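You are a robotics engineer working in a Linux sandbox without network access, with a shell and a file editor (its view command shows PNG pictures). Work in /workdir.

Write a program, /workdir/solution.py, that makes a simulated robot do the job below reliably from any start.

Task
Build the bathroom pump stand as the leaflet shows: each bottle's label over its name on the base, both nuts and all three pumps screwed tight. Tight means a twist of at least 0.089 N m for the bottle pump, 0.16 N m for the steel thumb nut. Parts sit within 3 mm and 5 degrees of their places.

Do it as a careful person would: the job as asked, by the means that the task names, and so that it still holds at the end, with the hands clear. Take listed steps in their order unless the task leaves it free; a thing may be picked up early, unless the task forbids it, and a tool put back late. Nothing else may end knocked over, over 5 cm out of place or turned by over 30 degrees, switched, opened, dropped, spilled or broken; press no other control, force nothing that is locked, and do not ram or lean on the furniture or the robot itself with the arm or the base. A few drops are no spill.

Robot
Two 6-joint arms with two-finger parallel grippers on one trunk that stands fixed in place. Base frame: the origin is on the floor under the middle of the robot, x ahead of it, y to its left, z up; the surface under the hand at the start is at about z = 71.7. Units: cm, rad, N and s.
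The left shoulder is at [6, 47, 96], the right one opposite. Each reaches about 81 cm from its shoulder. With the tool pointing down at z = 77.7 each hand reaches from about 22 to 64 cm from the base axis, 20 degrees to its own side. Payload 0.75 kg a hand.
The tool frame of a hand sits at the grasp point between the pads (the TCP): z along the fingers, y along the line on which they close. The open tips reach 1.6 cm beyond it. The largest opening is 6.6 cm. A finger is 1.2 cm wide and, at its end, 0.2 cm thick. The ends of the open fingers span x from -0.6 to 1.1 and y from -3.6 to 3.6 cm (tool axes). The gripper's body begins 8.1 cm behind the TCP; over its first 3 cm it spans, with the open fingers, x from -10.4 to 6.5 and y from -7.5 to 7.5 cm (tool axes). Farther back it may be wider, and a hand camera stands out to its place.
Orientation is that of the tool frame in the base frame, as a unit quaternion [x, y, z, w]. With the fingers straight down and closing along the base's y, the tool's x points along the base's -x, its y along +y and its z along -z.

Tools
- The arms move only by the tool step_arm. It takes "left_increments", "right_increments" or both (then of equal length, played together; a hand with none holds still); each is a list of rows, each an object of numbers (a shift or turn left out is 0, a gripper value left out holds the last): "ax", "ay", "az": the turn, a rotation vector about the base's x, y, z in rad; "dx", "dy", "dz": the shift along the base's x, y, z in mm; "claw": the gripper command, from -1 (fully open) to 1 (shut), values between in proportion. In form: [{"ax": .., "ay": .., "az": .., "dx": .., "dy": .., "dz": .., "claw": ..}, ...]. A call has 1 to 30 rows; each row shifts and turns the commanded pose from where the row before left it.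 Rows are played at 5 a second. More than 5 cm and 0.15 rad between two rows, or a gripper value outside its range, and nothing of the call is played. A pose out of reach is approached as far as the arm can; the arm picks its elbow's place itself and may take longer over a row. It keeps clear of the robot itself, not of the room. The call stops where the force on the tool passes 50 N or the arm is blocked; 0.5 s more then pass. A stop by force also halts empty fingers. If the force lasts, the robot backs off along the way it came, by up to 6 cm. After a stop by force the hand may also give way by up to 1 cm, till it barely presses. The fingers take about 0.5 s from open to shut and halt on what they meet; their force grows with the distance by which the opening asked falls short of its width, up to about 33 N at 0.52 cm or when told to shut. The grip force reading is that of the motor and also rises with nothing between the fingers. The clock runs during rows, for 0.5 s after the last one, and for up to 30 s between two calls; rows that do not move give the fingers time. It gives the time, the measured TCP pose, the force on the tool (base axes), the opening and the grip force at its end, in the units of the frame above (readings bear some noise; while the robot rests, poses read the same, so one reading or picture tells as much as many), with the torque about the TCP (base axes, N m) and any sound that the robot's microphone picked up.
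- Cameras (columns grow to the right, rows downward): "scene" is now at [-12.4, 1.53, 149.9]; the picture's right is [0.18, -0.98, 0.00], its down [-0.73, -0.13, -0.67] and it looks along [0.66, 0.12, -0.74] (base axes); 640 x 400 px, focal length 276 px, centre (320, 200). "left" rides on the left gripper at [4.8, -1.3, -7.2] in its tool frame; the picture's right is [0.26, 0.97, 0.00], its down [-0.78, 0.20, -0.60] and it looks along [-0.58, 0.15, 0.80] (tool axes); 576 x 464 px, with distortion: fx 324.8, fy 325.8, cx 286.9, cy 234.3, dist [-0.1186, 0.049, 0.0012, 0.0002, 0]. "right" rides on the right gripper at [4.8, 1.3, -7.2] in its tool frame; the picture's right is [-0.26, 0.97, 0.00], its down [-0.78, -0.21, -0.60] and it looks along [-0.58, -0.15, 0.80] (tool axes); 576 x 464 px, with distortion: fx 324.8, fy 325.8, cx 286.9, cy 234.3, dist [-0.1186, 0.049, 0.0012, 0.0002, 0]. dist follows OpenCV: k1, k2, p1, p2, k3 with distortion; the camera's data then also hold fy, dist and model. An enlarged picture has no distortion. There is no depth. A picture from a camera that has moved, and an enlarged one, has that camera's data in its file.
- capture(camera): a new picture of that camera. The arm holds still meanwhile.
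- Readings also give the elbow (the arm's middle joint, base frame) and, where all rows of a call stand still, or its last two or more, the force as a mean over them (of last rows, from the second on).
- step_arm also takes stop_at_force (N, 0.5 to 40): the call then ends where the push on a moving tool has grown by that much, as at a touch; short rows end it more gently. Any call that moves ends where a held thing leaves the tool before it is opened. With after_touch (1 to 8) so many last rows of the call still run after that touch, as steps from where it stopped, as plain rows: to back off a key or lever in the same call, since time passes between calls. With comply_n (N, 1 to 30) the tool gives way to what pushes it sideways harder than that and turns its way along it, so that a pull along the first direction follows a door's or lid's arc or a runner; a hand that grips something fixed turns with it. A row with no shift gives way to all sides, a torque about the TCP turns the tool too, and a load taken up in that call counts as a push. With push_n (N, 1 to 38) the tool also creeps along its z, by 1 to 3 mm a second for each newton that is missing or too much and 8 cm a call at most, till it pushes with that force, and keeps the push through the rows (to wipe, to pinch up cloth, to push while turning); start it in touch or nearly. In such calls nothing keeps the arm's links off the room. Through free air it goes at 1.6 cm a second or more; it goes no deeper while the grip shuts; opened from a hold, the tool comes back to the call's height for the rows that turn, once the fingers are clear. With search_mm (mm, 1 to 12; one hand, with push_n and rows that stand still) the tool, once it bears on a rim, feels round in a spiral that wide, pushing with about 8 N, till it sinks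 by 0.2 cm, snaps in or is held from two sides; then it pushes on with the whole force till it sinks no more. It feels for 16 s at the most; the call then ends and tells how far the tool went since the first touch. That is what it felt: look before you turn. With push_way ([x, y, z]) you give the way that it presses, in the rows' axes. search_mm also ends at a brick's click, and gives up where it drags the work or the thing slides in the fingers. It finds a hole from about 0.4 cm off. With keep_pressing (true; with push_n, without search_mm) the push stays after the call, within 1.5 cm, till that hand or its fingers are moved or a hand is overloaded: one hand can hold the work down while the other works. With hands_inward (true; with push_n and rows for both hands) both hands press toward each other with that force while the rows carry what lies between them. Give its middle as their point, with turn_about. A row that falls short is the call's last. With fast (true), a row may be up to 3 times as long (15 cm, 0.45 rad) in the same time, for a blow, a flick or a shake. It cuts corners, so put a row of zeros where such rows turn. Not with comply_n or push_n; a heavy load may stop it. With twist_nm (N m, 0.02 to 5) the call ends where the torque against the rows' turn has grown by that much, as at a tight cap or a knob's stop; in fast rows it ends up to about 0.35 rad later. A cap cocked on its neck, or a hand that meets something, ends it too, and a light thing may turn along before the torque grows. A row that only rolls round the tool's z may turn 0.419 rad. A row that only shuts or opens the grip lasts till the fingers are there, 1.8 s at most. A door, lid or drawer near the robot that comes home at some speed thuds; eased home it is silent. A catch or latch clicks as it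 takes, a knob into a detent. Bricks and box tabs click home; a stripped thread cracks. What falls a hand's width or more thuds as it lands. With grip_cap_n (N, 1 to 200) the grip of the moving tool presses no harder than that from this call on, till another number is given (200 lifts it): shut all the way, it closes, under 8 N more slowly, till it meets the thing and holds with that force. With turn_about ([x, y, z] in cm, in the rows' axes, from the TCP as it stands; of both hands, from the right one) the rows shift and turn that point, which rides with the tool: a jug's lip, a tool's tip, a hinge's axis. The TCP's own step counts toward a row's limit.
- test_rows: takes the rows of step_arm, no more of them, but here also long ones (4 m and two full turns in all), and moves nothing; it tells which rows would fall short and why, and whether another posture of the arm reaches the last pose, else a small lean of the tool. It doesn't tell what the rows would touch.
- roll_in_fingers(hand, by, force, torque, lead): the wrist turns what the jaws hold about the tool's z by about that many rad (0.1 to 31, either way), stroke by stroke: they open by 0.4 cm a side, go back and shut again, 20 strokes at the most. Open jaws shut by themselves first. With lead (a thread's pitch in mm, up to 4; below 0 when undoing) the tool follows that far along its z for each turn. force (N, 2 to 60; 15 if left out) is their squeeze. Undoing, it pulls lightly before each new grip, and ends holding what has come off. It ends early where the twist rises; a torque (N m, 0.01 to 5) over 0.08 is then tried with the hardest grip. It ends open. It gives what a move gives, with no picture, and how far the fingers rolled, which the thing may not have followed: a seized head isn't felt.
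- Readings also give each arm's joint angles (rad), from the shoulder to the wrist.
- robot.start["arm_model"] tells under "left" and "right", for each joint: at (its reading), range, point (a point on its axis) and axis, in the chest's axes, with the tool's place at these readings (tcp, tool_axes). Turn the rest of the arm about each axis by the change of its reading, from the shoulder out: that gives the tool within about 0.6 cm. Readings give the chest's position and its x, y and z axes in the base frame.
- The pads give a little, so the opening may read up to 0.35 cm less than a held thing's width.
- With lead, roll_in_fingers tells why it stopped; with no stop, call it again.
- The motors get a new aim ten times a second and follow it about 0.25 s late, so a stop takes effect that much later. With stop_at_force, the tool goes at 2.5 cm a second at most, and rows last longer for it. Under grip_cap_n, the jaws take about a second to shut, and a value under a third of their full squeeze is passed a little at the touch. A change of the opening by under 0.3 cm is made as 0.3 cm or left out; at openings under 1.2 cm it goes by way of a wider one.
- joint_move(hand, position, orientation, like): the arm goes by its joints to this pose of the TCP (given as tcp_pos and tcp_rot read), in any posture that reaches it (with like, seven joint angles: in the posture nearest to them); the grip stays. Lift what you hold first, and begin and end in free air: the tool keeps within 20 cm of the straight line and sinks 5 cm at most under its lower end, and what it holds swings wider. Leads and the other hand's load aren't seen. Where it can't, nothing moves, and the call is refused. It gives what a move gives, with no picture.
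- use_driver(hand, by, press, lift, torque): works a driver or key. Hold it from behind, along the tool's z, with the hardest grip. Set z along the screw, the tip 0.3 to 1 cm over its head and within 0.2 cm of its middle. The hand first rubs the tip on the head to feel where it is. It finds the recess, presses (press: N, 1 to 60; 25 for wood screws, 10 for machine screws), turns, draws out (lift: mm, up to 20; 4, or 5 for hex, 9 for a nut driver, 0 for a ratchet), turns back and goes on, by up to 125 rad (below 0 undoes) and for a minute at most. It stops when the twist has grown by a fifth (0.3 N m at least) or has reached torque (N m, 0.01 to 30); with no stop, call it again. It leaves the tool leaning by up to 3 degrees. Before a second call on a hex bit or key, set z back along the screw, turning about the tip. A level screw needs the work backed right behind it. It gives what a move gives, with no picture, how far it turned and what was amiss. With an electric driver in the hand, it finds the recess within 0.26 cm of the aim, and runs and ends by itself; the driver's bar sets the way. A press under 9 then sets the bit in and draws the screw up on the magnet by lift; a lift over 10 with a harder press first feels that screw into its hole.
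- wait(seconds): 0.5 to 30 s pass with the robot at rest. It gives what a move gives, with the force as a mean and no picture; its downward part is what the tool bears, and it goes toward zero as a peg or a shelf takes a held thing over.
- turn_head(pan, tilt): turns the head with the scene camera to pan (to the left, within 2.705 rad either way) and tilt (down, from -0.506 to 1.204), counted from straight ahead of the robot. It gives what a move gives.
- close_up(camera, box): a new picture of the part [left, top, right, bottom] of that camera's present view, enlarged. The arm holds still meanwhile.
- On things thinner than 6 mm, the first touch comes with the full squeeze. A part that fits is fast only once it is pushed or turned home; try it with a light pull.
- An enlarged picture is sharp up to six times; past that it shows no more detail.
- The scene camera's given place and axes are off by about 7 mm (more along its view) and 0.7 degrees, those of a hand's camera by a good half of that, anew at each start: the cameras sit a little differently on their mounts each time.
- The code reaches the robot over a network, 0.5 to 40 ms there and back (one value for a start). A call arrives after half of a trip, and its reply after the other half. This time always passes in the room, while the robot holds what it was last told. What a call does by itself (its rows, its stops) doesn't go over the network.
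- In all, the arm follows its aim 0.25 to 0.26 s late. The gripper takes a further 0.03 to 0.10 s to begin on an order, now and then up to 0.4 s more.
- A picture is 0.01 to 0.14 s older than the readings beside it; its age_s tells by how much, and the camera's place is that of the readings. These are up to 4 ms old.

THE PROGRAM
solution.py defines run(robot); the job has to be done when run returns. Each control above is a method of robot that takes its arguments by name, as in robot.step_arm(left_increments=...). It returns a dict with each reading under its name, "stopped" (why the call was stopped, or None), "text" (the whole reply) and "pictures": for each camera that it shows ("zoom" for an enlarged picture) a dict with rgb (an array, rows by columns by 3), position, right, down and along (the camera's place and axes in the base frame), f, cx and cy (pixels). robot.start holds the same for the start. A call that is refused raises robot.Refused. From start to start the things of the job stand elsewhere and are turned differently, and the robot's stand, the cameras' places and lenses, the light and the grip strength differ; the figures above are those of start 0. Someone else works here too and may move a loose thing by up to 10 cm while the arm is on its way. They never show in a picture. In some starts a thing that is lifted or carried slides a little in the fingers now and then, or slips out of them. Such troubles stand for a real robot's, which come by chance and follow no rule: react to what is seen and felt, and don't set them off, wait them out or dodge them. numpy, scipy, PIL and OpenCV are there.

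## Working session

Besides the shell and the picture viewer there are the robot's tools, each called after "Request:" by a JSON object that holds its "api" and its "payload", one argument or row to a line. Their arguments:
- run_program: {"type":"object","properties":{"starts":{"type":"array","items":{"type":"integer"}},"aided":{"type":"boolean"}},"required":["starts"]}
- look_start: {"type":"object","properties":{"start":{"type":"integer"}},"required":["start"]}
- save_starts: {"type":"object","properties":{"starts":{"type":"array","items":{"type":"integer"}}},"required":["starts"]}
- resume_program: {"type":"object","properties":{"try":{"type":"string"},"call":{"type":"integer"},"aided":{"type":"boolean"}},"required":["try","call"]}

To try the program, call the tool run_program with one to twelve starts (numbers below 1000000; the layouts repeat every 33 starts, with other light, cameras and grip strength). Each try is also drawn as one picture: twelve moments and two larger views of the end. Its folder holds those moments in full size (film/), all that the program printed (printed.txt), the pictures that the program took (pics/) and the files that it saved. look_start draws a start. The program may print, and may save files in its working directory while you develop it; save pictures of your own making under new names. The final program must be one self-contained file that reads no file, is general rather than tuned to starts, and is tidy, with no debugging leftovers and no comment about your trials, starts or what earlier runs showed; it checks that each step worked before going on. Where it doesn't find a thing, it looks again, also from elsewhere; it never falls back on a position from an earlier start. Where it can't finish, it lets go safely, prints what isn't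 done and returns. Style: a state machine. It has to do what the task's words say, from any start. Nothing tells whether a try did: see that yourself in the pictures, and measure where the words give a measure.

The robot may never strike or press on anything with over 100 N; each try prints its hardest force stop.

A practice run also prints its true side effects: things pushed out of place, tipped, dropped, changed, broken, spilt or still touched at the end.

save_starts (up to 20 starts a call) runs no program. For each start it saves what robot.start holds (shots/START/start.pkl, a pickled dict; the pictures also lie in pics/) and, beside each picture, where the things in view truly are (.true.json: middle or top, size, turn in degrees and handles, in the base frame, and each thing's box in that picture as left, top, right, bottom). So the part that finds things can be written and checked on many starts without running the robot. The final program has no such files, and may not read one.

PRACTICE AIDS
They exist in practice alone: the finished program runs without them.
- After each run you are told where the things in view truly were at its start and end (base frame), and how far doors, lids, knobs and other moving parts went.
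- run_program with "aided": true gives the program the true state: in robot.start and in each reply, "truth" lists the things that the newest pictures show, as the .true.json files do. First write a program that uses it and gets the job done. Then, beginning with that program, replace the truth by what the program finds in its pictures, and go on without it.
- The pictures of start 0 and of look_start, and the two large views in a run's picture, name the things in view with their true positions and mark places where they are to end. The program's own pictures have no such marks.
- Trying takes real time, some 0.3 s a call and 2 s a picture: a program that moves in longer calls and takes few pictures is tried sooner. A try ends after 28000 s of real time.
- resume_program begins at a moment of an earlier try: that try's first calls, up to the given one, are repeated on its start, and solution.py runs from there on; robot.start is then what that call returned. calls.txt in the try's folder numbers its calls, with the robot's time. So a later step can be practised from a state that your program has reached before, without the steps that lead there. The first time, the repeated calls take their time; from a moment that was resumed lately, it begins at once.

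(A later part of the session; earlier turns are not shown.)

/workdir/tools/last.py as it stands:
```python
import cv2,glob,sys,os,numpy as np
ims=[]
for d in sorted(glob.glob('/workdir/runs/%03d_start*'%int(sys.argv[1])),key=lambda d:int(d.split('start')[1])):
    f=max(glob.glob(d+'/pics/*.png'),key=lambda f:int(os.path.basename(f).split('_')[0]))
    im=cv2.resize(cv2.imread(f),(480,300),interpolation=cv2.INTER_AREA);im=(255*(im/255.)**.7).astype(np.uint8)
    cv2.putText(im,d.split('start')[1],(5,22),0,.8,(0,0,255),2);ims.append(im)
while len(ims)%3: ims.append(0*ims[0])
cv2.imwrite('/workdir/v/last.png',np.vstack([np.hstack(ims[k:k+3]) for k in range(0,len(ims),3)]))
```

Request:
{"api": "run_program", "payload": {
  "starts": [501,502,503,504,505,506,507,508,509,510,511,512],
  "aided": false
}}

```text
start 501: the program ran to its end; ended at 1246 s after 1202 calls; force stops 0; side effects: none; picture: runs/074_start501/film.png
truly, at the start (base frame, cm): pump stand base middle [41.3, -4.5, 79.4], turned -87.0 degrees; square shampoo bottle middle [29.0, 12.5, 79.1], turned 56.0 degrees; square conditioner bottle middle [25.8, 23.0, 79.1], turned -148.0 degrees; square body wash bottle middle [30.2, 33.0, 79.1], turned 99.0 degrees; collar plate middle [55.4, 7.6, 74.3], turned -90.0 degrees; bottle pump middle [47.5, -28.0, 73.6], turned 137.0 degrees; bottle pump middle [50.7, -47.2, 73.7], turned 170.0 degrees; bottle pump middle [42.8, -43.2, 73.9], turned 114.0 degrees; steel thumb nut middle [41.5, -37.7, 73.1], turned -99.0 degrees; wooden pump holder middle [57.3, -32.9, 77.8], turned -84.0 degrees; wooden plate rest middle [55.4, 7.6, 73.2], turned -90.0 degrees
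truly, at the end (base frame, cm): pump stand base middle [41.1, -4.5, 79.4], turned -87.0 degrees; square shampoo bottle middle [40.8, 1.7, 79.9], turned -88.0 degrees; square conditioner bottle middle [41.1, -4.5, 79.9], turned -89.0 degrees; square body wash bottle middle [41.4, -10.7, 79.9], turned -89.0 degrees; collar plate middle [41.1, -4.6, 84.7], turned -88.0 degrees; bottle pump middle [40.1, 1.8, 82.7], turned -101.0 degrees; bottle pump middle [40.7, -10.8, 82.7], turned -88.0 degrees; bottle pump middle [40.4, -4.6, 82.7], turned -88.0 degrees; steel thumb nut middle [40.6, 7.0, 85.7], turned 149.0 degrees; steel thumb nut middle [41.6, -16.0, 85.7], turned -128.0 degrees
carry: stopped in row 6 (right hand): the held thing left the tool; the commanded pose is now the measured one
The pump stand is built.

start 502: the program ran to its end; ended at 1283 s after 1200 calls; force stops 0; side effects: none; picture: runs/074_start502/film.png
truly, at the start (base frame, cm): pump stand base middle [38.7, 8.8, 78.8], turned 106.0 degrees; square shampoo bottle middle [58.1, 47.9, 78.6], turned 130.0 degrees; square conditioner bottle middle [35.1, 27.7, 78.6], turned 65.0 degrees; square body wash bottle middle [44.5, 28.7, 78.6], turned 31.0 degrees; collar plate middle [57.7, 8.6, 73.8], turned -90.0 degrees; bottle pump middle [67.2, -22.1, 73.2], turned 144.0 degrees; bottle pump middle [42.0, -21.3, 73.2], turned 59.0 degrees; bottle pump middle [50.3, -31.6, 73.4], turned -86.0 degrees; steel thumb nut middle [50.3, -1.3, 72.6], turned -82.0 degrees; steel thumb nut middle [32.1, -15.8, 72.6], turned -101.0 degrees; wooden plate rest middle [57.7, 8.6, 72.7], turned -90.0 degrees; wooden pump holder middle [62.6, -21.7, 77.3], turned -107.0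 degrees
truly, at the end (base frame, cm): pump stand base middle [37.6, 9.1, 78.8], turned 106.0 degrees; square shampoo bottle middle [39.3, 3.1, 79.4], turned 104.0 degrees; square conditioner bottle middle [37.6, 9.1, 79.4], turned 104.0 degrees; square body wash bottle middle [35.9, 15.1, 79.4], turned 104.0 degrees; collar plate middle [37.7, 9.2, 84.2], turned -74.0 degrees; bottle pump middle [39.9, 3.3, 82.1], turned 105.0 degrees; bottle pump middle [36.6, 15.3, 82.1], turned 107.0 degrees; bottle pump middle [38.2, 9.3, 82.1], turned 106.0 degrees; steel thumb nut middle [40.7, -2.0, 85.2], turned -58.0 degrees; steel thumb nut middle [34.5, 20.2, 85.2], turned -8.0 degrees
The pump stand is built.

start 503: the program ran to its end; ended at 1463 s after 1307 calls; force stops 0; side effects: none; picture: runs/074_start503/film.png
truly, at the start (base frame, cm): pump stand base middle [44.1, 18.6, 79.8], turned -105.0 degrees; square shampoo bottle middle [71.8, 33.3, 79.5], turned 91.0 degrees; square conditioner bottle middle [57.6, 56.0, 79.5], turned -135.0 degrees; square body wash bottle middle [58.2, 31.7, 79.5], turned 47.0 degrees; collar plate middle [52.6, -2.6, 74.7], turned -96.0 degrees; bottle pump middle [31.0, -4.6, 74.3], turned 79.0 degrees; bottle pump middle [51.9, -49.7, 74.1], turned -33.0 degrees; bottle pump middle [58.3, -18.3, 74.2], turned -39.0 degrees; steel thumb nut middle [57.1, -13.6, 73.5], turned -94.0 degrees; steel thumb nut middle [26.4, -0.8, 73.5], turned -178.0 degrees; wooden plate rest middle [52.6, -2.6, 73.6], turned -96.0 degrees; wooden pump holder middle [48.4, -34.4, 78.2], turned -96.0 degrees
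truly, at the end (base frame, cm): pump stand base middle [42.6, 18.8, 79.8], turned -107.0 degrees; square shampoo bottle middle [44.5, 24.7, 80.3], turned -108.0 degrees; square conditioner bottle middle [42.6, 18.8, 80.3], turned -108.0 degrees; square body wash bottle middle [40.8, 12.9, 80.3], turned -108.0 degrees; collar plate middle [42.7, 18.8, 85.1], turned -107.0 degrees; bottle pump middle [40.1, 13.1, 83.1], turned -106.0 degrees; bottle pump middle [43.8, 24.9, 83.1], turned -106.0 degrees; bottle pump middle [41.9, 19.0, 83.1], turned -105.0 degrees; steel thumb nut middle [39.2, 7.8, 86.1], turned -48.0 degrees; steel thumb nut middle [46.1, 29.8, 86.1], turned 65.0 degrees
examine: the pump isn't where it was thought
examine: the pump isn't where it was thought
turn: stopped in row 1 (left hand): the held thing left the tool; the commanded pose is now the measured one
The pump stand is built.

start 504: the program ran to its end; ended at 1187 s after 1108 calls; force stops 0; side effects: none; picture: runs/074_start504/film.png
truly, at the start (base frame, cm): pump stand base middle [38.3, 6.7, 78.2], turned -79.0 degrees; square shampoo bottle middle [57.1, 27.2, 78.0], turned -91.0 degrees; square conditioner bottle middle [36.3, 29.1, 78.0], turned 21.0 degrees; square body wash bottle middle [50.9, 55.5, 78.0], turned 169.0 degrees; collar plate middle [57.9, 4.6, 73.2], turned -92.0 degrees; bottle pump middle [58.2, -32.0, 72.8], turned 28.0 degrees; bottle pump middle [42.6, -19.5, 72.8], turned 39.0 degrees; bottle pump middle [47.4, -28.5, 72.8], turned -86.0 degrees; steel thumb nut middle [27.2, -33.7, 72.0], turned 63.0 degrees; steel thumb nut middle [30.4, -11.4, 72.0], turned 60.0 degrees; wooden pump holder middle [52.2, -28.0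, 76.7], turned -95.0 degrees; wooden plate rest middle [57.9, 4.6, 72.1], turned -92.0 degrees
truly, at the end (base frame, cm): pump stand base middle [38.0, 6.7, 78.2], turned -80.0 degrees; square shampoo bottle middle [36.9, 12.8, 78.8], turned -82.0 degrees; square conditioner bottle middle [38.0, 6.7, 78.8], turned -82.0 degrees; square body wash bottle middle [39.0, 0.6, 78.8], turned -82.0 degrees; collar plate middle [37.9, 6.6, 83.6], turned -80.0 degrees; bottle pump middle [38.3, 0.5, 81.5], turned -82.0 degrees; bottle pump middle [36.2, 12.7, 81.5], turned -80.0 degrees; bottle pump middle [37.3, 6.5, 81.5], turned -79.0 degrees; steel thumb nut middle [36.0, 18.0, 84.6], turned -24.0 degrees; steel thumb nut middle [39.9, -4.7, 84.6], turned -27.0 degrees
The pump stand is built.

start 505: the program ran to its end; ended at 1162 s after 1110 calls; force stops 0; side effects: none; picture: runs/074_start505/film.png
truly, at the start (base frame, cm): pump stand base middle [31.8, 14.9, 78.1], turned 77.0 degrees; square shampoo bottle middle [59.9, 5.6, 77.8], turned 73.0 degrees; square conditioner bottle middle [52.2, 43.9, 77.8], turned 12.0 degrees; square body wash bottle middle [56.9, 31.7, 77.8], turned 20.0 degrees; collar plate middle [46.8, 8.0, 73.0], turned -68.0 degrees; bottle pump middle [34.2, -11.9, 72.6], turned -167.0 degrees; bottle pump middle [31.8, -37.2, 72.6], turned 56.0 degrees; steel thumb nut middle [44.3, -20.9, 71.8], turned 4.0 degrees; steel thumb nut middle [36.9, -23.8, 71.8], turned 34.0 degrees; wooden plate rest middle [46.8, 8.0, 71.9], turned -68.0 degrees; wooden pump holder middle [54.2, -30.8, 76.5], turned -95.0 degrees
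truly, at the end (base frame, cm): pump stand base middle [31.2, 14.8, 78.1], turned 75.0 degrees; square shampoo bottle middle [29.6, 8.9, 78.6], turned 73.0 degrees; square conditioner bottle middle [31.3, 14.8, 78.6], turned 73.0 degrees; square body wash bottle middle [32.9, 20.8, 78.6], turned 74.0 degrees; collar plate middle [31.3, 14.8, 83.4], turned -106.0 degrees; bottle pump middle [30.3, 8.7, 81.4], turned 75.0 degrees; bottle pump middle [33.5, 20.6, 81.4], turned 74.0 degrees; bottle pump middle [31.9, 14.7, 81.4], turned 80.0 degrees; steel thumb nut middle [28.2, 3.7, 84.4], turned -126.0 degrees; steel thumb nut middle [34.3, 25.9, 84.4], turned 102.0 degrees
The pump stand is built.

start 506: the program ran to its end; ended at 1265 s after 1175 calls; force stops 0; side effects: none; picture: runs/074_start506/film.png
truly, at the start (base frame, cm): pump stand base middle [32.9, -3.2, 79.9], turned 129.0 degrees; square shampoo bottle middle [24.8, 19.2, 79.7], turned -178.0 degrees; square conditioner bottle middle [36.8, 45.9, 79.7], turned -69.0 degrees; square body wash bottle middle [23.5, 26.2, 79.7], turned 29.0 degrees; collar plate middle [48.6, 4.2, 74.8], turned -65.0 degrees; bottle pump middle [45.3, -38.4, 74.4], turned -127.0 degrees; bottle pump middle [70.2, -34.1, 74.2], turned -43.0 degrees; bottle pump middle [49.5, -12.6, 74.0], turned -81.0 degrees; steel thumb nut middle [45.1, -17.2, 73.7], turned -36.0 degrees; steel thumb nut middle [40.4, -27.3, 73.7], turned -48.0 degrees; wooden plate rest middle [48.6, 4.2, 73.8], turned -65.0 degrees; wooden pump holder middle [60.1, -28.3, 78.4], turned -96.0 degrees; pump stand leaflet middle [67.3, 19.4, 86.2], turned -76.0 degrees
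truly, at the end (base frame, cm): pump stand base middle [32.5, -3.7, 79.9], turned 128.0 degrees; square shampoo bottle middle [36.4, -8.6, 80.5], turned 127.0 degrees; square conditioner bottle middle [32.5, -3.7, 80.5], turned 128.0 degrees; square body wash bottle middle [28.7, 1.1, 80.5], turned 128.0 degrees; collar plate middle [32.5, -3.7, 85.3], turned -52.0 degrees; bottle pump middle [33.1, -3.3, 83.2], turned 129.0 degrees; bottle pump middle [36.9, -8.2, 83.2], turned 129.0 degrees; bottle pump middle [29.2, 1.5, 83.2], turned 126.0 degrees; steel thumb nut middle [39.7, -12.7, 86.2], turned 65.0 degrees; steel thumb nut middle [25.4, 5.3, 86.2], turned 71.0 degrees
The pump stand is built.

start 507: the program ran to its end; ended at 1151 s after 1137 calls; force stops 0; side effects: none; picture: runs/074_start507/film.png
truly, at the start (base frame, cm): pump stand base middle [37.4, 5.2, 78.6], turned -96.0 degrees; square shampoo bottle middle [53.1, 40.1, 78.4], turned -52.0 degrees; square conditioner bottle middle [24.5, 24.6, 78.4], turned 110.0 degrees; square body wash bottle middle [38.8, 33.0, 78.4], turned -154.0 degrees; collar plate middle [48.4, 1.5, 73.5], turned -96.0 degrees; bottle pump middle [33.6, -18.2, 73.2], turned 105.0 degrees; bottle pump middle [32.6, -57.7, 73.2], turned 142.0 degrees; bottle pump middle [28.7, -18.2, 73.2], turned -87.0 degrees; steel thumb nut middle [45.5, -28.5, 72.4], turned 162.0 degrees; steel thumb nut middle [36.5, -21.9, 72.4], turned 114.0 degrees; pump stand leaflet middle [63.2, -23.7, 84.9], turned -99.0 degrees; wooden pump holder middle [27.7, -44.3, 82.9], turned 91.0 degrees; wooden plate rest middle [48.4, 1.5, 72.5], turned -96.0 degrees
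truly, at the end (base frame, cm): pump stand base middle [37.0, 5.2, 78.6], turned -96.0 degrees; square shampoo bottle middle [37.6, 11.4, 79.2], turned -97.0 degrees; square conditioner bottle middle [37.0, 5.2, 79.2], turned -97.0 degrees; square body wash bottle middle [36.4, -1.0, 79.2], turned -97.0 degrees; collar plate middle [37.1, 5.1, 84.0], turned -96.0 degrees; bottle pump middle [36.9, 11.4, 81.9], turned -95.0 degrees; bottle pump middle [35.7, -0.9, 81.9], turned -94.0 degrees; bottle pump middle [36.3, 5.2, 81.9], turned -95.0 degrees; steel thumb nut middle [38.1, 16.6, 84.9], turned -64.0 degrees; steel thumb nut middle [35.9, -6.3, 84.9], turned -7.0 degrees; wooden pump holder middle [27.7, -44.3, 82.9], turned 91.0 degrees
The pump stand is built.

start 508: the program ran to its end; ended at 1327 s after 1217 calls; force stops 0; side effects: none; picture: runs/074_start508/film.png
truly, at the start (base frame, cm): pump stand base middle [32.4, 4.0, 79.3], turned -92.0 degrees; square shampoo bottle middle [45.7, 33.0, 79.1], turned -156.0 degrees; square conditioner bottle middle [30.7, 37.5, 79.1], turned -158.0 degrees; square body wash bottle middle [32.7, 29.9, 79.1], turned 113.0 degrees; collar plate middle [44.3, 4.0, 74.2], turned -80.0 degrees; bottle pump middle [50.2, -17.5, 74.7], turned 5.0 degrees; bottle pump middle [39.9, -18.9, 73.7], turned -94.0 degrees; bottle pump middle [42.5, -33.0, 74.7], turned 168.0 degrees; steel thumb nut middle [30.8, -14.8, 73.1], turned 55.0 degrees; wooden pump holder middle [45.6, -21.7, 77.8], turned -80.0 degrees; wooden plate rest middle [44.3, 4.0, 73.2], turned -80.0 degrees; pump stand leaflet middle [65.3, 2.0, 85.7], turned -74.0 degrees
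truly, at the end (base frame, cm): pump stand base middle [32.3, 3.9, 79.3], turned -91.0 degrees; square shampoo bottle middle [32.4, 10.1, 79.9], turned -93.0 degrees; square conditioner bottle middle [32.3, 3.9, 79.9], turned -91.0 degrees; square body wash bottle middle [32.2, -2.3, 79.9], turned -91.0 degrees; collar plate middle [32.3, 3.9, 84.7], turned -92.0 degrees; bottle pump middle [31.5, -2.3, 82.6], turned -91.0 degrees; bottle pump middle [31.8, 10.1, 82.6], turned -92.0 degrees; bottle pump middle [31.7, 3.9, 82.6], turned -91.0 degrees; steel thumb nut middle [32.6, 15.4, 85.6], turned 25.0 degrees; steel thumb nut middle [32.0, -7.6, 85.6], turned -59.0 degrees
carry: the arm finds no free way
carry: the arm finds no free way
carry: there is no place for the pump
carry: the arm finds no free way
carry: the arm finds no free way
carry: the arm finds no free way
carry: the arm finds no free way
carry: the arm finds no free way
The pump stand is built.

start 509: the program ran to its end; ended at 1253 s after 1162 calls; force stops 0; side effects: none; picture: runs/074_start509/film.png
truly, at the start (base frame, cm): pump stand base middle [30.0, 10.4, 79.6], turned 95.0 degrees; square shampoo bottle middle [24.4, 29.8, 79.4], turned -6.0 degrees; square conditioner bottle middle [40.9, 48.0, 79.4], turned 86.0 degrees; square body wash bottle middle [42.7, 25.3, 79.4], turned -119.0 degrees; collar plate middle [43.3, 5.2, 74.5], turned -68.0 degrees; bottle pump middle [39.6, -25.1, 73.9], turned -143.0 degrees; bottle pump middle [35.6, -12.2, 74.5], turned -23.0 degrees; bottle pump middle [42.0, -18.0, 75.0], turned -175.0 degrees; steel thumb nut middle [36.7, -18.0, 73.4], turned 152.0 degrees; steel thumb nut middle [35.7, -6.5, 73.4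], turned -22.0 degrees; wooden pump holder middle [44.5, -23.1, 78.1], turned -97.0 degrees; wooden plate rest middle [43.3, 5.2, 73.5], turned -68.0 degrees
truly, at the end (base frame, cm): pump stand base middle [29.6, 10.6, 79.6], turned 95.0 degrees; square shampoo bottle middle [30.2, 4.4, 80.2], turned 94.0 degrees; square conditioner bottle middle [29.6, 10.6, 80.2], turned 95.0 degrees; square body wash bottle middle [29.0, 16.8, 80.2], turned 94.0 degrees; collar plate middle [29.7, 10.5, 85.0], turned -84.0 degrees; bottle pump middle [29.7, 16.9, 82.9], turned 97.0 degrees; bottle pump middle [30.9, 4.5, 82.9], turned 95.0 degrees; bottle pump middle [30.3, 10.7, 82.9], turned 96.0 degrees; steel thumb nut middle [28.5, 22.1, 85.9], turned -140.0 degrees; steel thumb nut middle [30.7, -0.8, 85.9], turned 49.0 degrees
The pump stand is built.

start 510: the program ran to its end; ended at 1019 s after 855 calls; force stops 0; side effects: pumps wash on the floor; picture: runs/074_start510/film.png
truly, at the start (base frame, cm): pump stand base middle [25.4, 18.8, 78.1], turned 128.0 degrees; square shampoo bottle middle [34.6, 64.2, 77.9], turned -173.0 degrees; square conditioner bottle middle [37.9, 47.9, 73.5], turned -49.0 degrees; square body wash bottle middle [43.7, 34.7, 75.4], turned -74.0 degrees; collar plate middle [41.6, 30.0, 73.0], turned -64.0 degrees; bottle pump middle [45.0, -13.3, 73.5], turned 169.0 degrees; bottle pump middle [41.8, -27.1, 72.6], turned 112.0 degrees; bottle pump middle [55.3, -24.9, 72.6], turned -45.0 degrees; steel thumb nut middle [46.8, 11.3, 71.9], turned 114.0 degrees; wooden plate rest middle [40.9, 29.9, 72.0], turned -59.0 degrees; pump stand leaflet middle [62.2, 33.1, 84.4], turned -59.0 degrees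; wooden pump holder middle [49.0, -12.1, 76.6], turned -78.0 degrees
truly, at the end (base frame, cm): pump stand base middle [29.8, 13.3, 78.1], turned 128.0 degrees; square shampoo bottle middle [34.6, 64.2, 77.9], turned -173.0 degrees; square conditioner bottle middle [29.8, 13.3, 78.7], turned 127.0 degrees; square body wash bottle middle [24.5, -20.3, 1.5], turned 63.0 degrees; collar plate middle [41.6, 30.0, 73.0], turned -64.0 degrees; bottle pump middle [45.0, -13.3, 73.5], turned 169.0 degrees; bottle pump middle [41.8, -27.1, 72.6], turned 112.0 degrees; bottle pump middle [55.3, -24.9, 72.6], turned -45.0 degrees; steel thumb nut middle [46.8, 11.3, 71.9], turned 114.0 degrees
examine: the pump isn't where it was thought
set_down: the body wash bottle doesn't reach the table
carry: stopped in row 8 (right hand): the held thing left the tool; the commanded pose is now the measured one
examine: the bottle isn't where it was thought
examine: the bottle isn't where it was thought
examine: the bottle isn't where it was thought
examine: the bottle isn't where it was thought
examine: the bottle isn't where it was thought
examine: the bottle isn't where it was thought
examine: the bottle isn't where it was thought
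examine: the bottle isn't where it was thought
examine: the bottle isn't where it was thought
examine: the bottle isn't where it was thought
examine: the bottle isn't where it was thought
examine: the bottle isn't where it was thought
examine: the bottle isn't where it was thought
examine: the bottle isn't where it was thought
examine: the bottle isn't where it was thought
examine: the bottle isn't where it was thought
examine: the bottle isn't where it was thought
examine: the bottle isn't where it was thought
examine: the bottle isn't where it was thought
examine: the bottle isn't where it was thought
examine: the bottle isn't where it was thought
examine: the bottle isn't where it was thought
examine: the bottle isn't where it was thought
examine: the bottle isn't where it was thought
examine: the bottle isn't where it was thought
examine: the bottle isn't where it was thought
examine: the bottle isn't where it was thought
examine: the bottle isn't where it was thought
examine: the bottle isn't where it was thought
examine: the bottle isn't where it was thought
examine: the bottle isn't where it was thought
examine: the bottle isn't where it was thought
examine: the bottle isn't where it was thought
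examine: the bottle isn't where it was thought
examine: the bottle isn't where it was thought
examine: the bottle isn't where it was thought
examine: the bottle isn't where it was thought
examine: the bottle isn't where it was thought
examine: the bottle isn't where it was thought
examine: the bottle isn't where it was thought
Not done: the body wash bottle isn't in place; the shampoo bottle isn't in place; the plate isn't in place; the nut isn't in place; the nut isn't in place; the pump isn't in place; the pump isn't in place; the pump isn't in place

start 511: the program ran to its end; ended at 1348 s after 1258 calls; force stops 0; side effects: none; picture: runs/074_start511/film.png
truly, at the start (base frame, cm): pump stand base middle [25.7, 12.7, 79.2], turned -114.0 degrees; square shampoo bottle middle [23.1, 62.2, 79.0], turned -80.0 degrees; square conditioner bottle middle [34.5, 36.1, 79.0], turned -70.0 degrees; square body wash bottle middle [47.1, 57.3, 79.0], turned -17.0 degrees; collar plate middle [49.7, 18.0, 74.1], turned -81.0 degrees; bottle pump middle [34.3, -23.0, 73.8], turned 52.0 degrees; bottle pump middle [60.1, -14.2, 73.8], turned -153.0 degrees; bottle pump middle [35.1, -11.9, 73.8], turned 179.0 degrees; steel thumb nut middle [36.2, -39.8, 73.0], turned -71.0 degrees; wooden plate rest middle [49.7, 18.0, 73.1], turned -81.0 degrees; wooden pump holder middle [52.0, -17.2, 77.7], turned -78.0 degrees; pump stand leaflet middle [69.9, 18.7, 85.6], turned -82.0 degrees
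truly, at the end (base frame, cm): pump stand base middle [26.8, 16.6, 79.2], turned -113.0 degrees; square shampoo bottle middle [29.3, 22.3, 79.8], turned -114.0 degrees; square conditioner bottle middle [26.8, 16.6, 79.8], turned -115.0 degrees; square body wash bottle middle [24.4, 10.9, 79.8], turned -115.0 degrees; collar plate middle [26.8, 16.6, 84.6], turned -113.0 degrees; bottle pump middle [23.7, 11.2, 82.5], turned -112.0 degrees; bottle pump middle [26.2, 16.9, 82.5], turned -113.0 degrees; bottle pump middle [28.6, 22.6, 82.5], turned -112.0 degrees; steel thumb nut middle [31.4, 27.2, 85.5], turned 101.0 degrees; steel thumb nut middle [22.3, 6.1, 85.5], turned 167.0 degrees
grasp: stopped in row 8 (left hand): the held thing left the tool; the commanded pose is now the measured one
grasp: the pump isn't where it was
The pump stand is built.

start 512: the program ran to its end; ended at 1282 s after 1174 calls; force stops 0; side effects: none; picture: runs/074_start512/film.png
truly, at the start (base frame, cm): pump stand base middle [41.1, 8.7, 78.1], turned -79.0 degrees; square shampoo bottle middle [48.8, 28.4, 77.9], turned 119.0 degrees; square conditioner bottle middle [34.2, 33.6, 77.9], turned 29.0 degrees; square body wash bottle middle [48.3, 41.5, 77.9], turned 167.0 degrees; collar plate middle [54.4, 11.2, 73.0], turned -79.0 degrees; bottle pump middle [38.7, -12.7, 72.7], turned 1.0 degrees; bottle pump middle [58.4, -26.3, 73.5], turned -98.0 degrees; bottle pump middle [47.8, 3.7, 72.7], turned 163.0 degrees; steel thumb nut middle [27.9, 5.4, 71.9], turned -24.0 degrees; steel thumb nut middle [70.2, -29.8, 71.9], turned -113.0 degrees; wooden pump holder middle [51.5, -24.7, 76.6], turned -74.0 degrees; wooden plate rest middle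 [54.4, 11.2, 72.0], turned -79.0 degrees; pump stand leaflet middle [69.2, 18.0, 84.5], turned -80.0 degrees
truly, at the end (base frame, cm): pump stand base middle [41.0, 8.6, 78.1], turned -80.0 degrees; square shampoo bottle middle [39.9, 14.7, 78.7], turned -81.0 degrees; square conditioner bottle middle [41.1, 8.6, 78.7], turned -80.0 degrees; square body wash bottle middle [42.1, 2.5, 78.7], turned -81.0 degrees; collar plate middle [41.1, 8.6, 83.5], turned 100.0 degrees; bottle pump middle [41.5, 2.3, 81.4], turned -80.0 degrees; bottle pump middle [40.4, 8.5, 81.4], turned -77.0 degrees; bottle pump middle [39.2, 14.5, 81.4], turned -78.0 degrees; steel thumb nut middle [39.0, 19.9, 84.4], turned -113.0 degrees; steel thumb nut middle [43.1, -2.8, 84.4], turned -66.0 degrees
turn: the pump has left its thread
turn: the pump has left its thread
The pump stand is built.
```

```bash
cd /workdir; ls runs/074_start510/ runs/074_start510/pics | head -30; python3 tools/last.py 74; ls runs | grep -E "start(15|48|81|114|147|180|213|246|279|312|345|378|411|444|477)$"
```

```text
runs/074_start510/:
calls.txt
film
film.png
pics
printed.txt
solution.py

runs/074_start510/pics:
000_left.json
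000_left.png
000_right.json
000_right.png
000_scene.json
000_scene.png
005_scene.json
005_scene.png
006_zoom.json
006_zoom.png
007_zoom.json
007_zoom.png
008_zoom.json
008_zoom.png
009_zoom.json
009_zoom.png
010_zoom.json
010_zoom.png
011_zoom.json
011_zoom.png
012_zoom.json
008_start15
033_start15
037_start15
041_start48
043_start48
043_start81
049_start114
050_start114
050_start147
051_start180
054_start345
054_start378
058_start411
068_start444
070_start477
```

View /workdir/runs/074_start510/film.png

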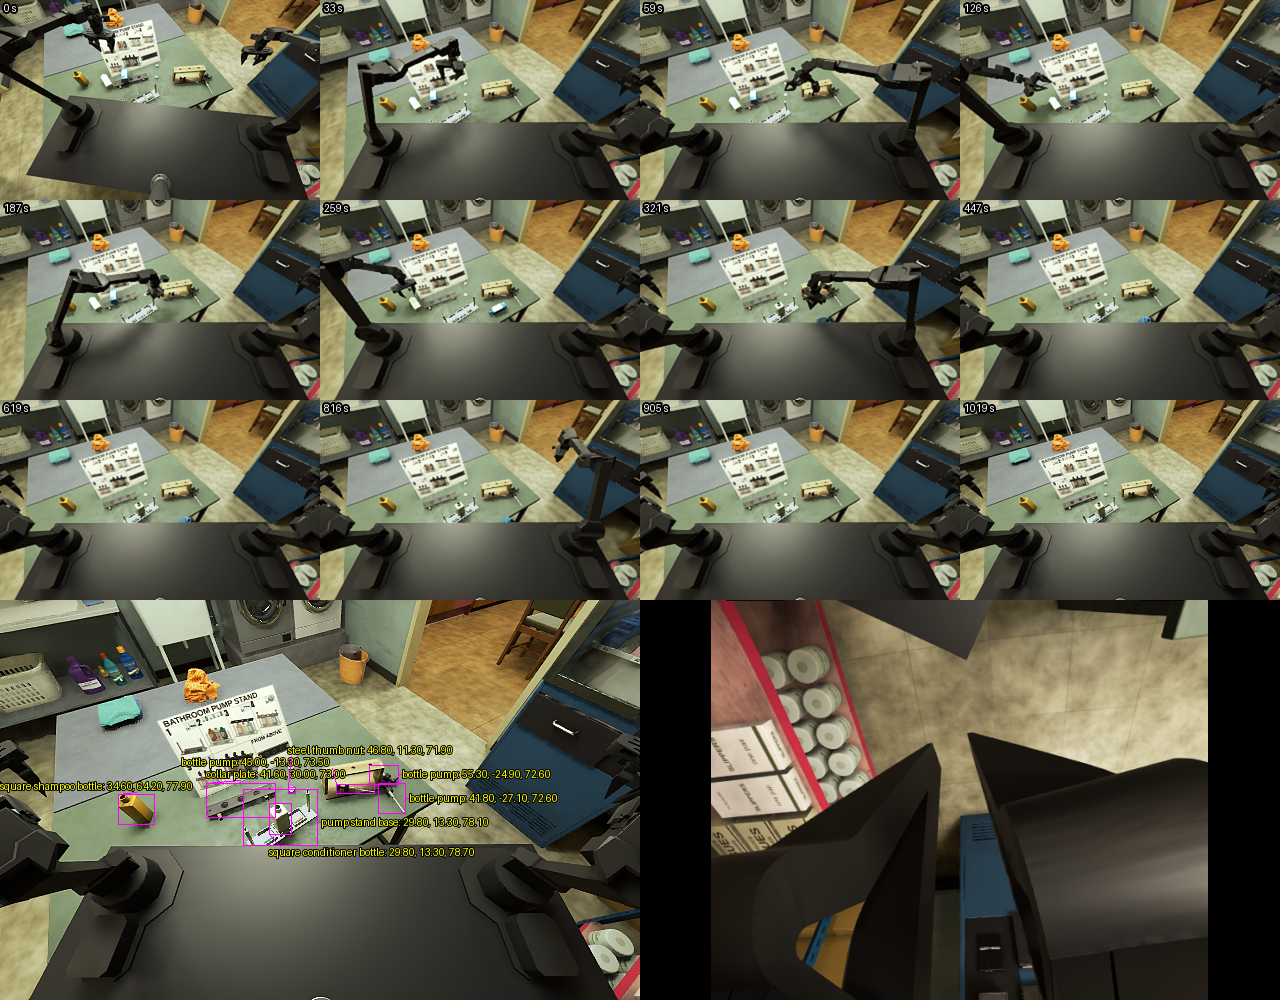

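```bash
cd /workdir && cat runs/074_start510/calls.txt | cut -c1-160 | sed -n 130,330p | awk '{print}' | head -120; cat runs/070_start477/printed.txt | grep -v -E "^\s" | head -20
```

```text
130 202.0 s close_up
131 203.8 s step_arm
132 205.3 s step_arm
133 206.2 s step_arm
134 207.2 s step_arm
135 208.1 s step_arm
136 209.5 s step_arm
137 211.4 s step_arm
138 211.5 s close_up
139 216.4 s step_arm
140 216.4 s close_up
141 217.9 s step_arm
142 218.9 s step_arm
143 219.8 s step_arm
144 220.7 s step_arm
145 221.8 s step_arm
146 223.6 s step_arm
147 223.6 s close_up
148 223.6 s close_up
149 223.7 s close_up
150 223.7 s close_up
151 223.7 s close_up
152 223.8 s close_up
153 224.0 s close_up
154 225.9 s step_arm
155 225.9 s close_up
156 227.5 s step_arm
157 228.4 s step_arm
158 229.3 s step_arm
159 230.3 s step_arm
160 231.4 s step_arm
161 232.1 s step_arm
162 233.0 s step_arm
163 234.8 s step_arm
164 239.9 s step_arm
165 242.9 s step_arm
166 242.9 s close_up
167 245.4 s step_arm
168 245.5 s close_up
169 250.5 s step_arm
170 252.6 s step_arm
171 252.7 s close_up
172 254.6 s step_arm
173 254.6 s close_up
174 255.8 s step_arm
175 258.5 s step_arm
176 258.6 s close_up
177 260.3 s step_arm
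178 261.8 s step_arm
179 263.2 s step_arm
180 265.6 s step_arm
181 265.6 s close_up
182 270.8 s step_arm
183 270.8 s close_up
184 270.9 s close_up
185 270.9 s close_up
186 272.1 s step_arm
187 272.1 s close_up
188 272.2 s close_up
189 272.2 s close_up
190 273.2 s step_arm
191 274.1 s step_arm
192 275.1 s step_arm
193 276.0 s step_arm
194 277.7 s step_arm
195 279.9 s step_arm
196 279.9 s close_up
197 279.9 s close_up
198 279.9 s close_up
199 281.0 s step_arm
200 281.9 s step_arm
201 282.8 s step_arm
202 284.6 s step_arm
203 286.7 s step_arm
204 286.7 s close_up
205 286.7 s close_up
206 286.8 s close_up
207 287.8 s step_arm
208 289.5 s step_arm
209 290.6 s step_arm
210 291.4 s step_arm
211 292.3 s step_arm
212 294.0 s step_arm
213 294.0 s close_up
214 294.1 s close_up
215 294.1 s close_up
216 294.2 s close_up
217 294.2 s close_up
218 294.2 s close_up
219 294.3 s close_up
220 294.3 s close_up
221 296.7 s step_arm
222 296.7 s close_up
223 298.5 s step_arm
224 298.5 s close_up
225 299.9 s step_arm
226 303.5 s step_arm
227 307.4 s step_arm
228 307.5 s close_up
229 309.2 s step_arm
230 310.1 s step_arm
231 311.6 s step_arm
232 312.6 s step_arm
233 313.5 s step_arm
234 314.4 s step_arm
235 315.9 s step_arm
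236 318.2 s step_arm
237 318.2 s close_up
238 320.8 s step_arm
239 321.7 s step_arm
240 325.2 s step_arm
241 325.2 s close_up
242 325.3 s close_up
243 325.3 s close_up
244 325.3 s close_up
245 325.4 s close_up
246 325.4 s close_up
247 325.6 s close_up
248 330.0 s step_arm
249 330.0 s close_up
calls 1205 clock 1295 cpu 186 mishaps 0 PRINT The pump stand is built.
```

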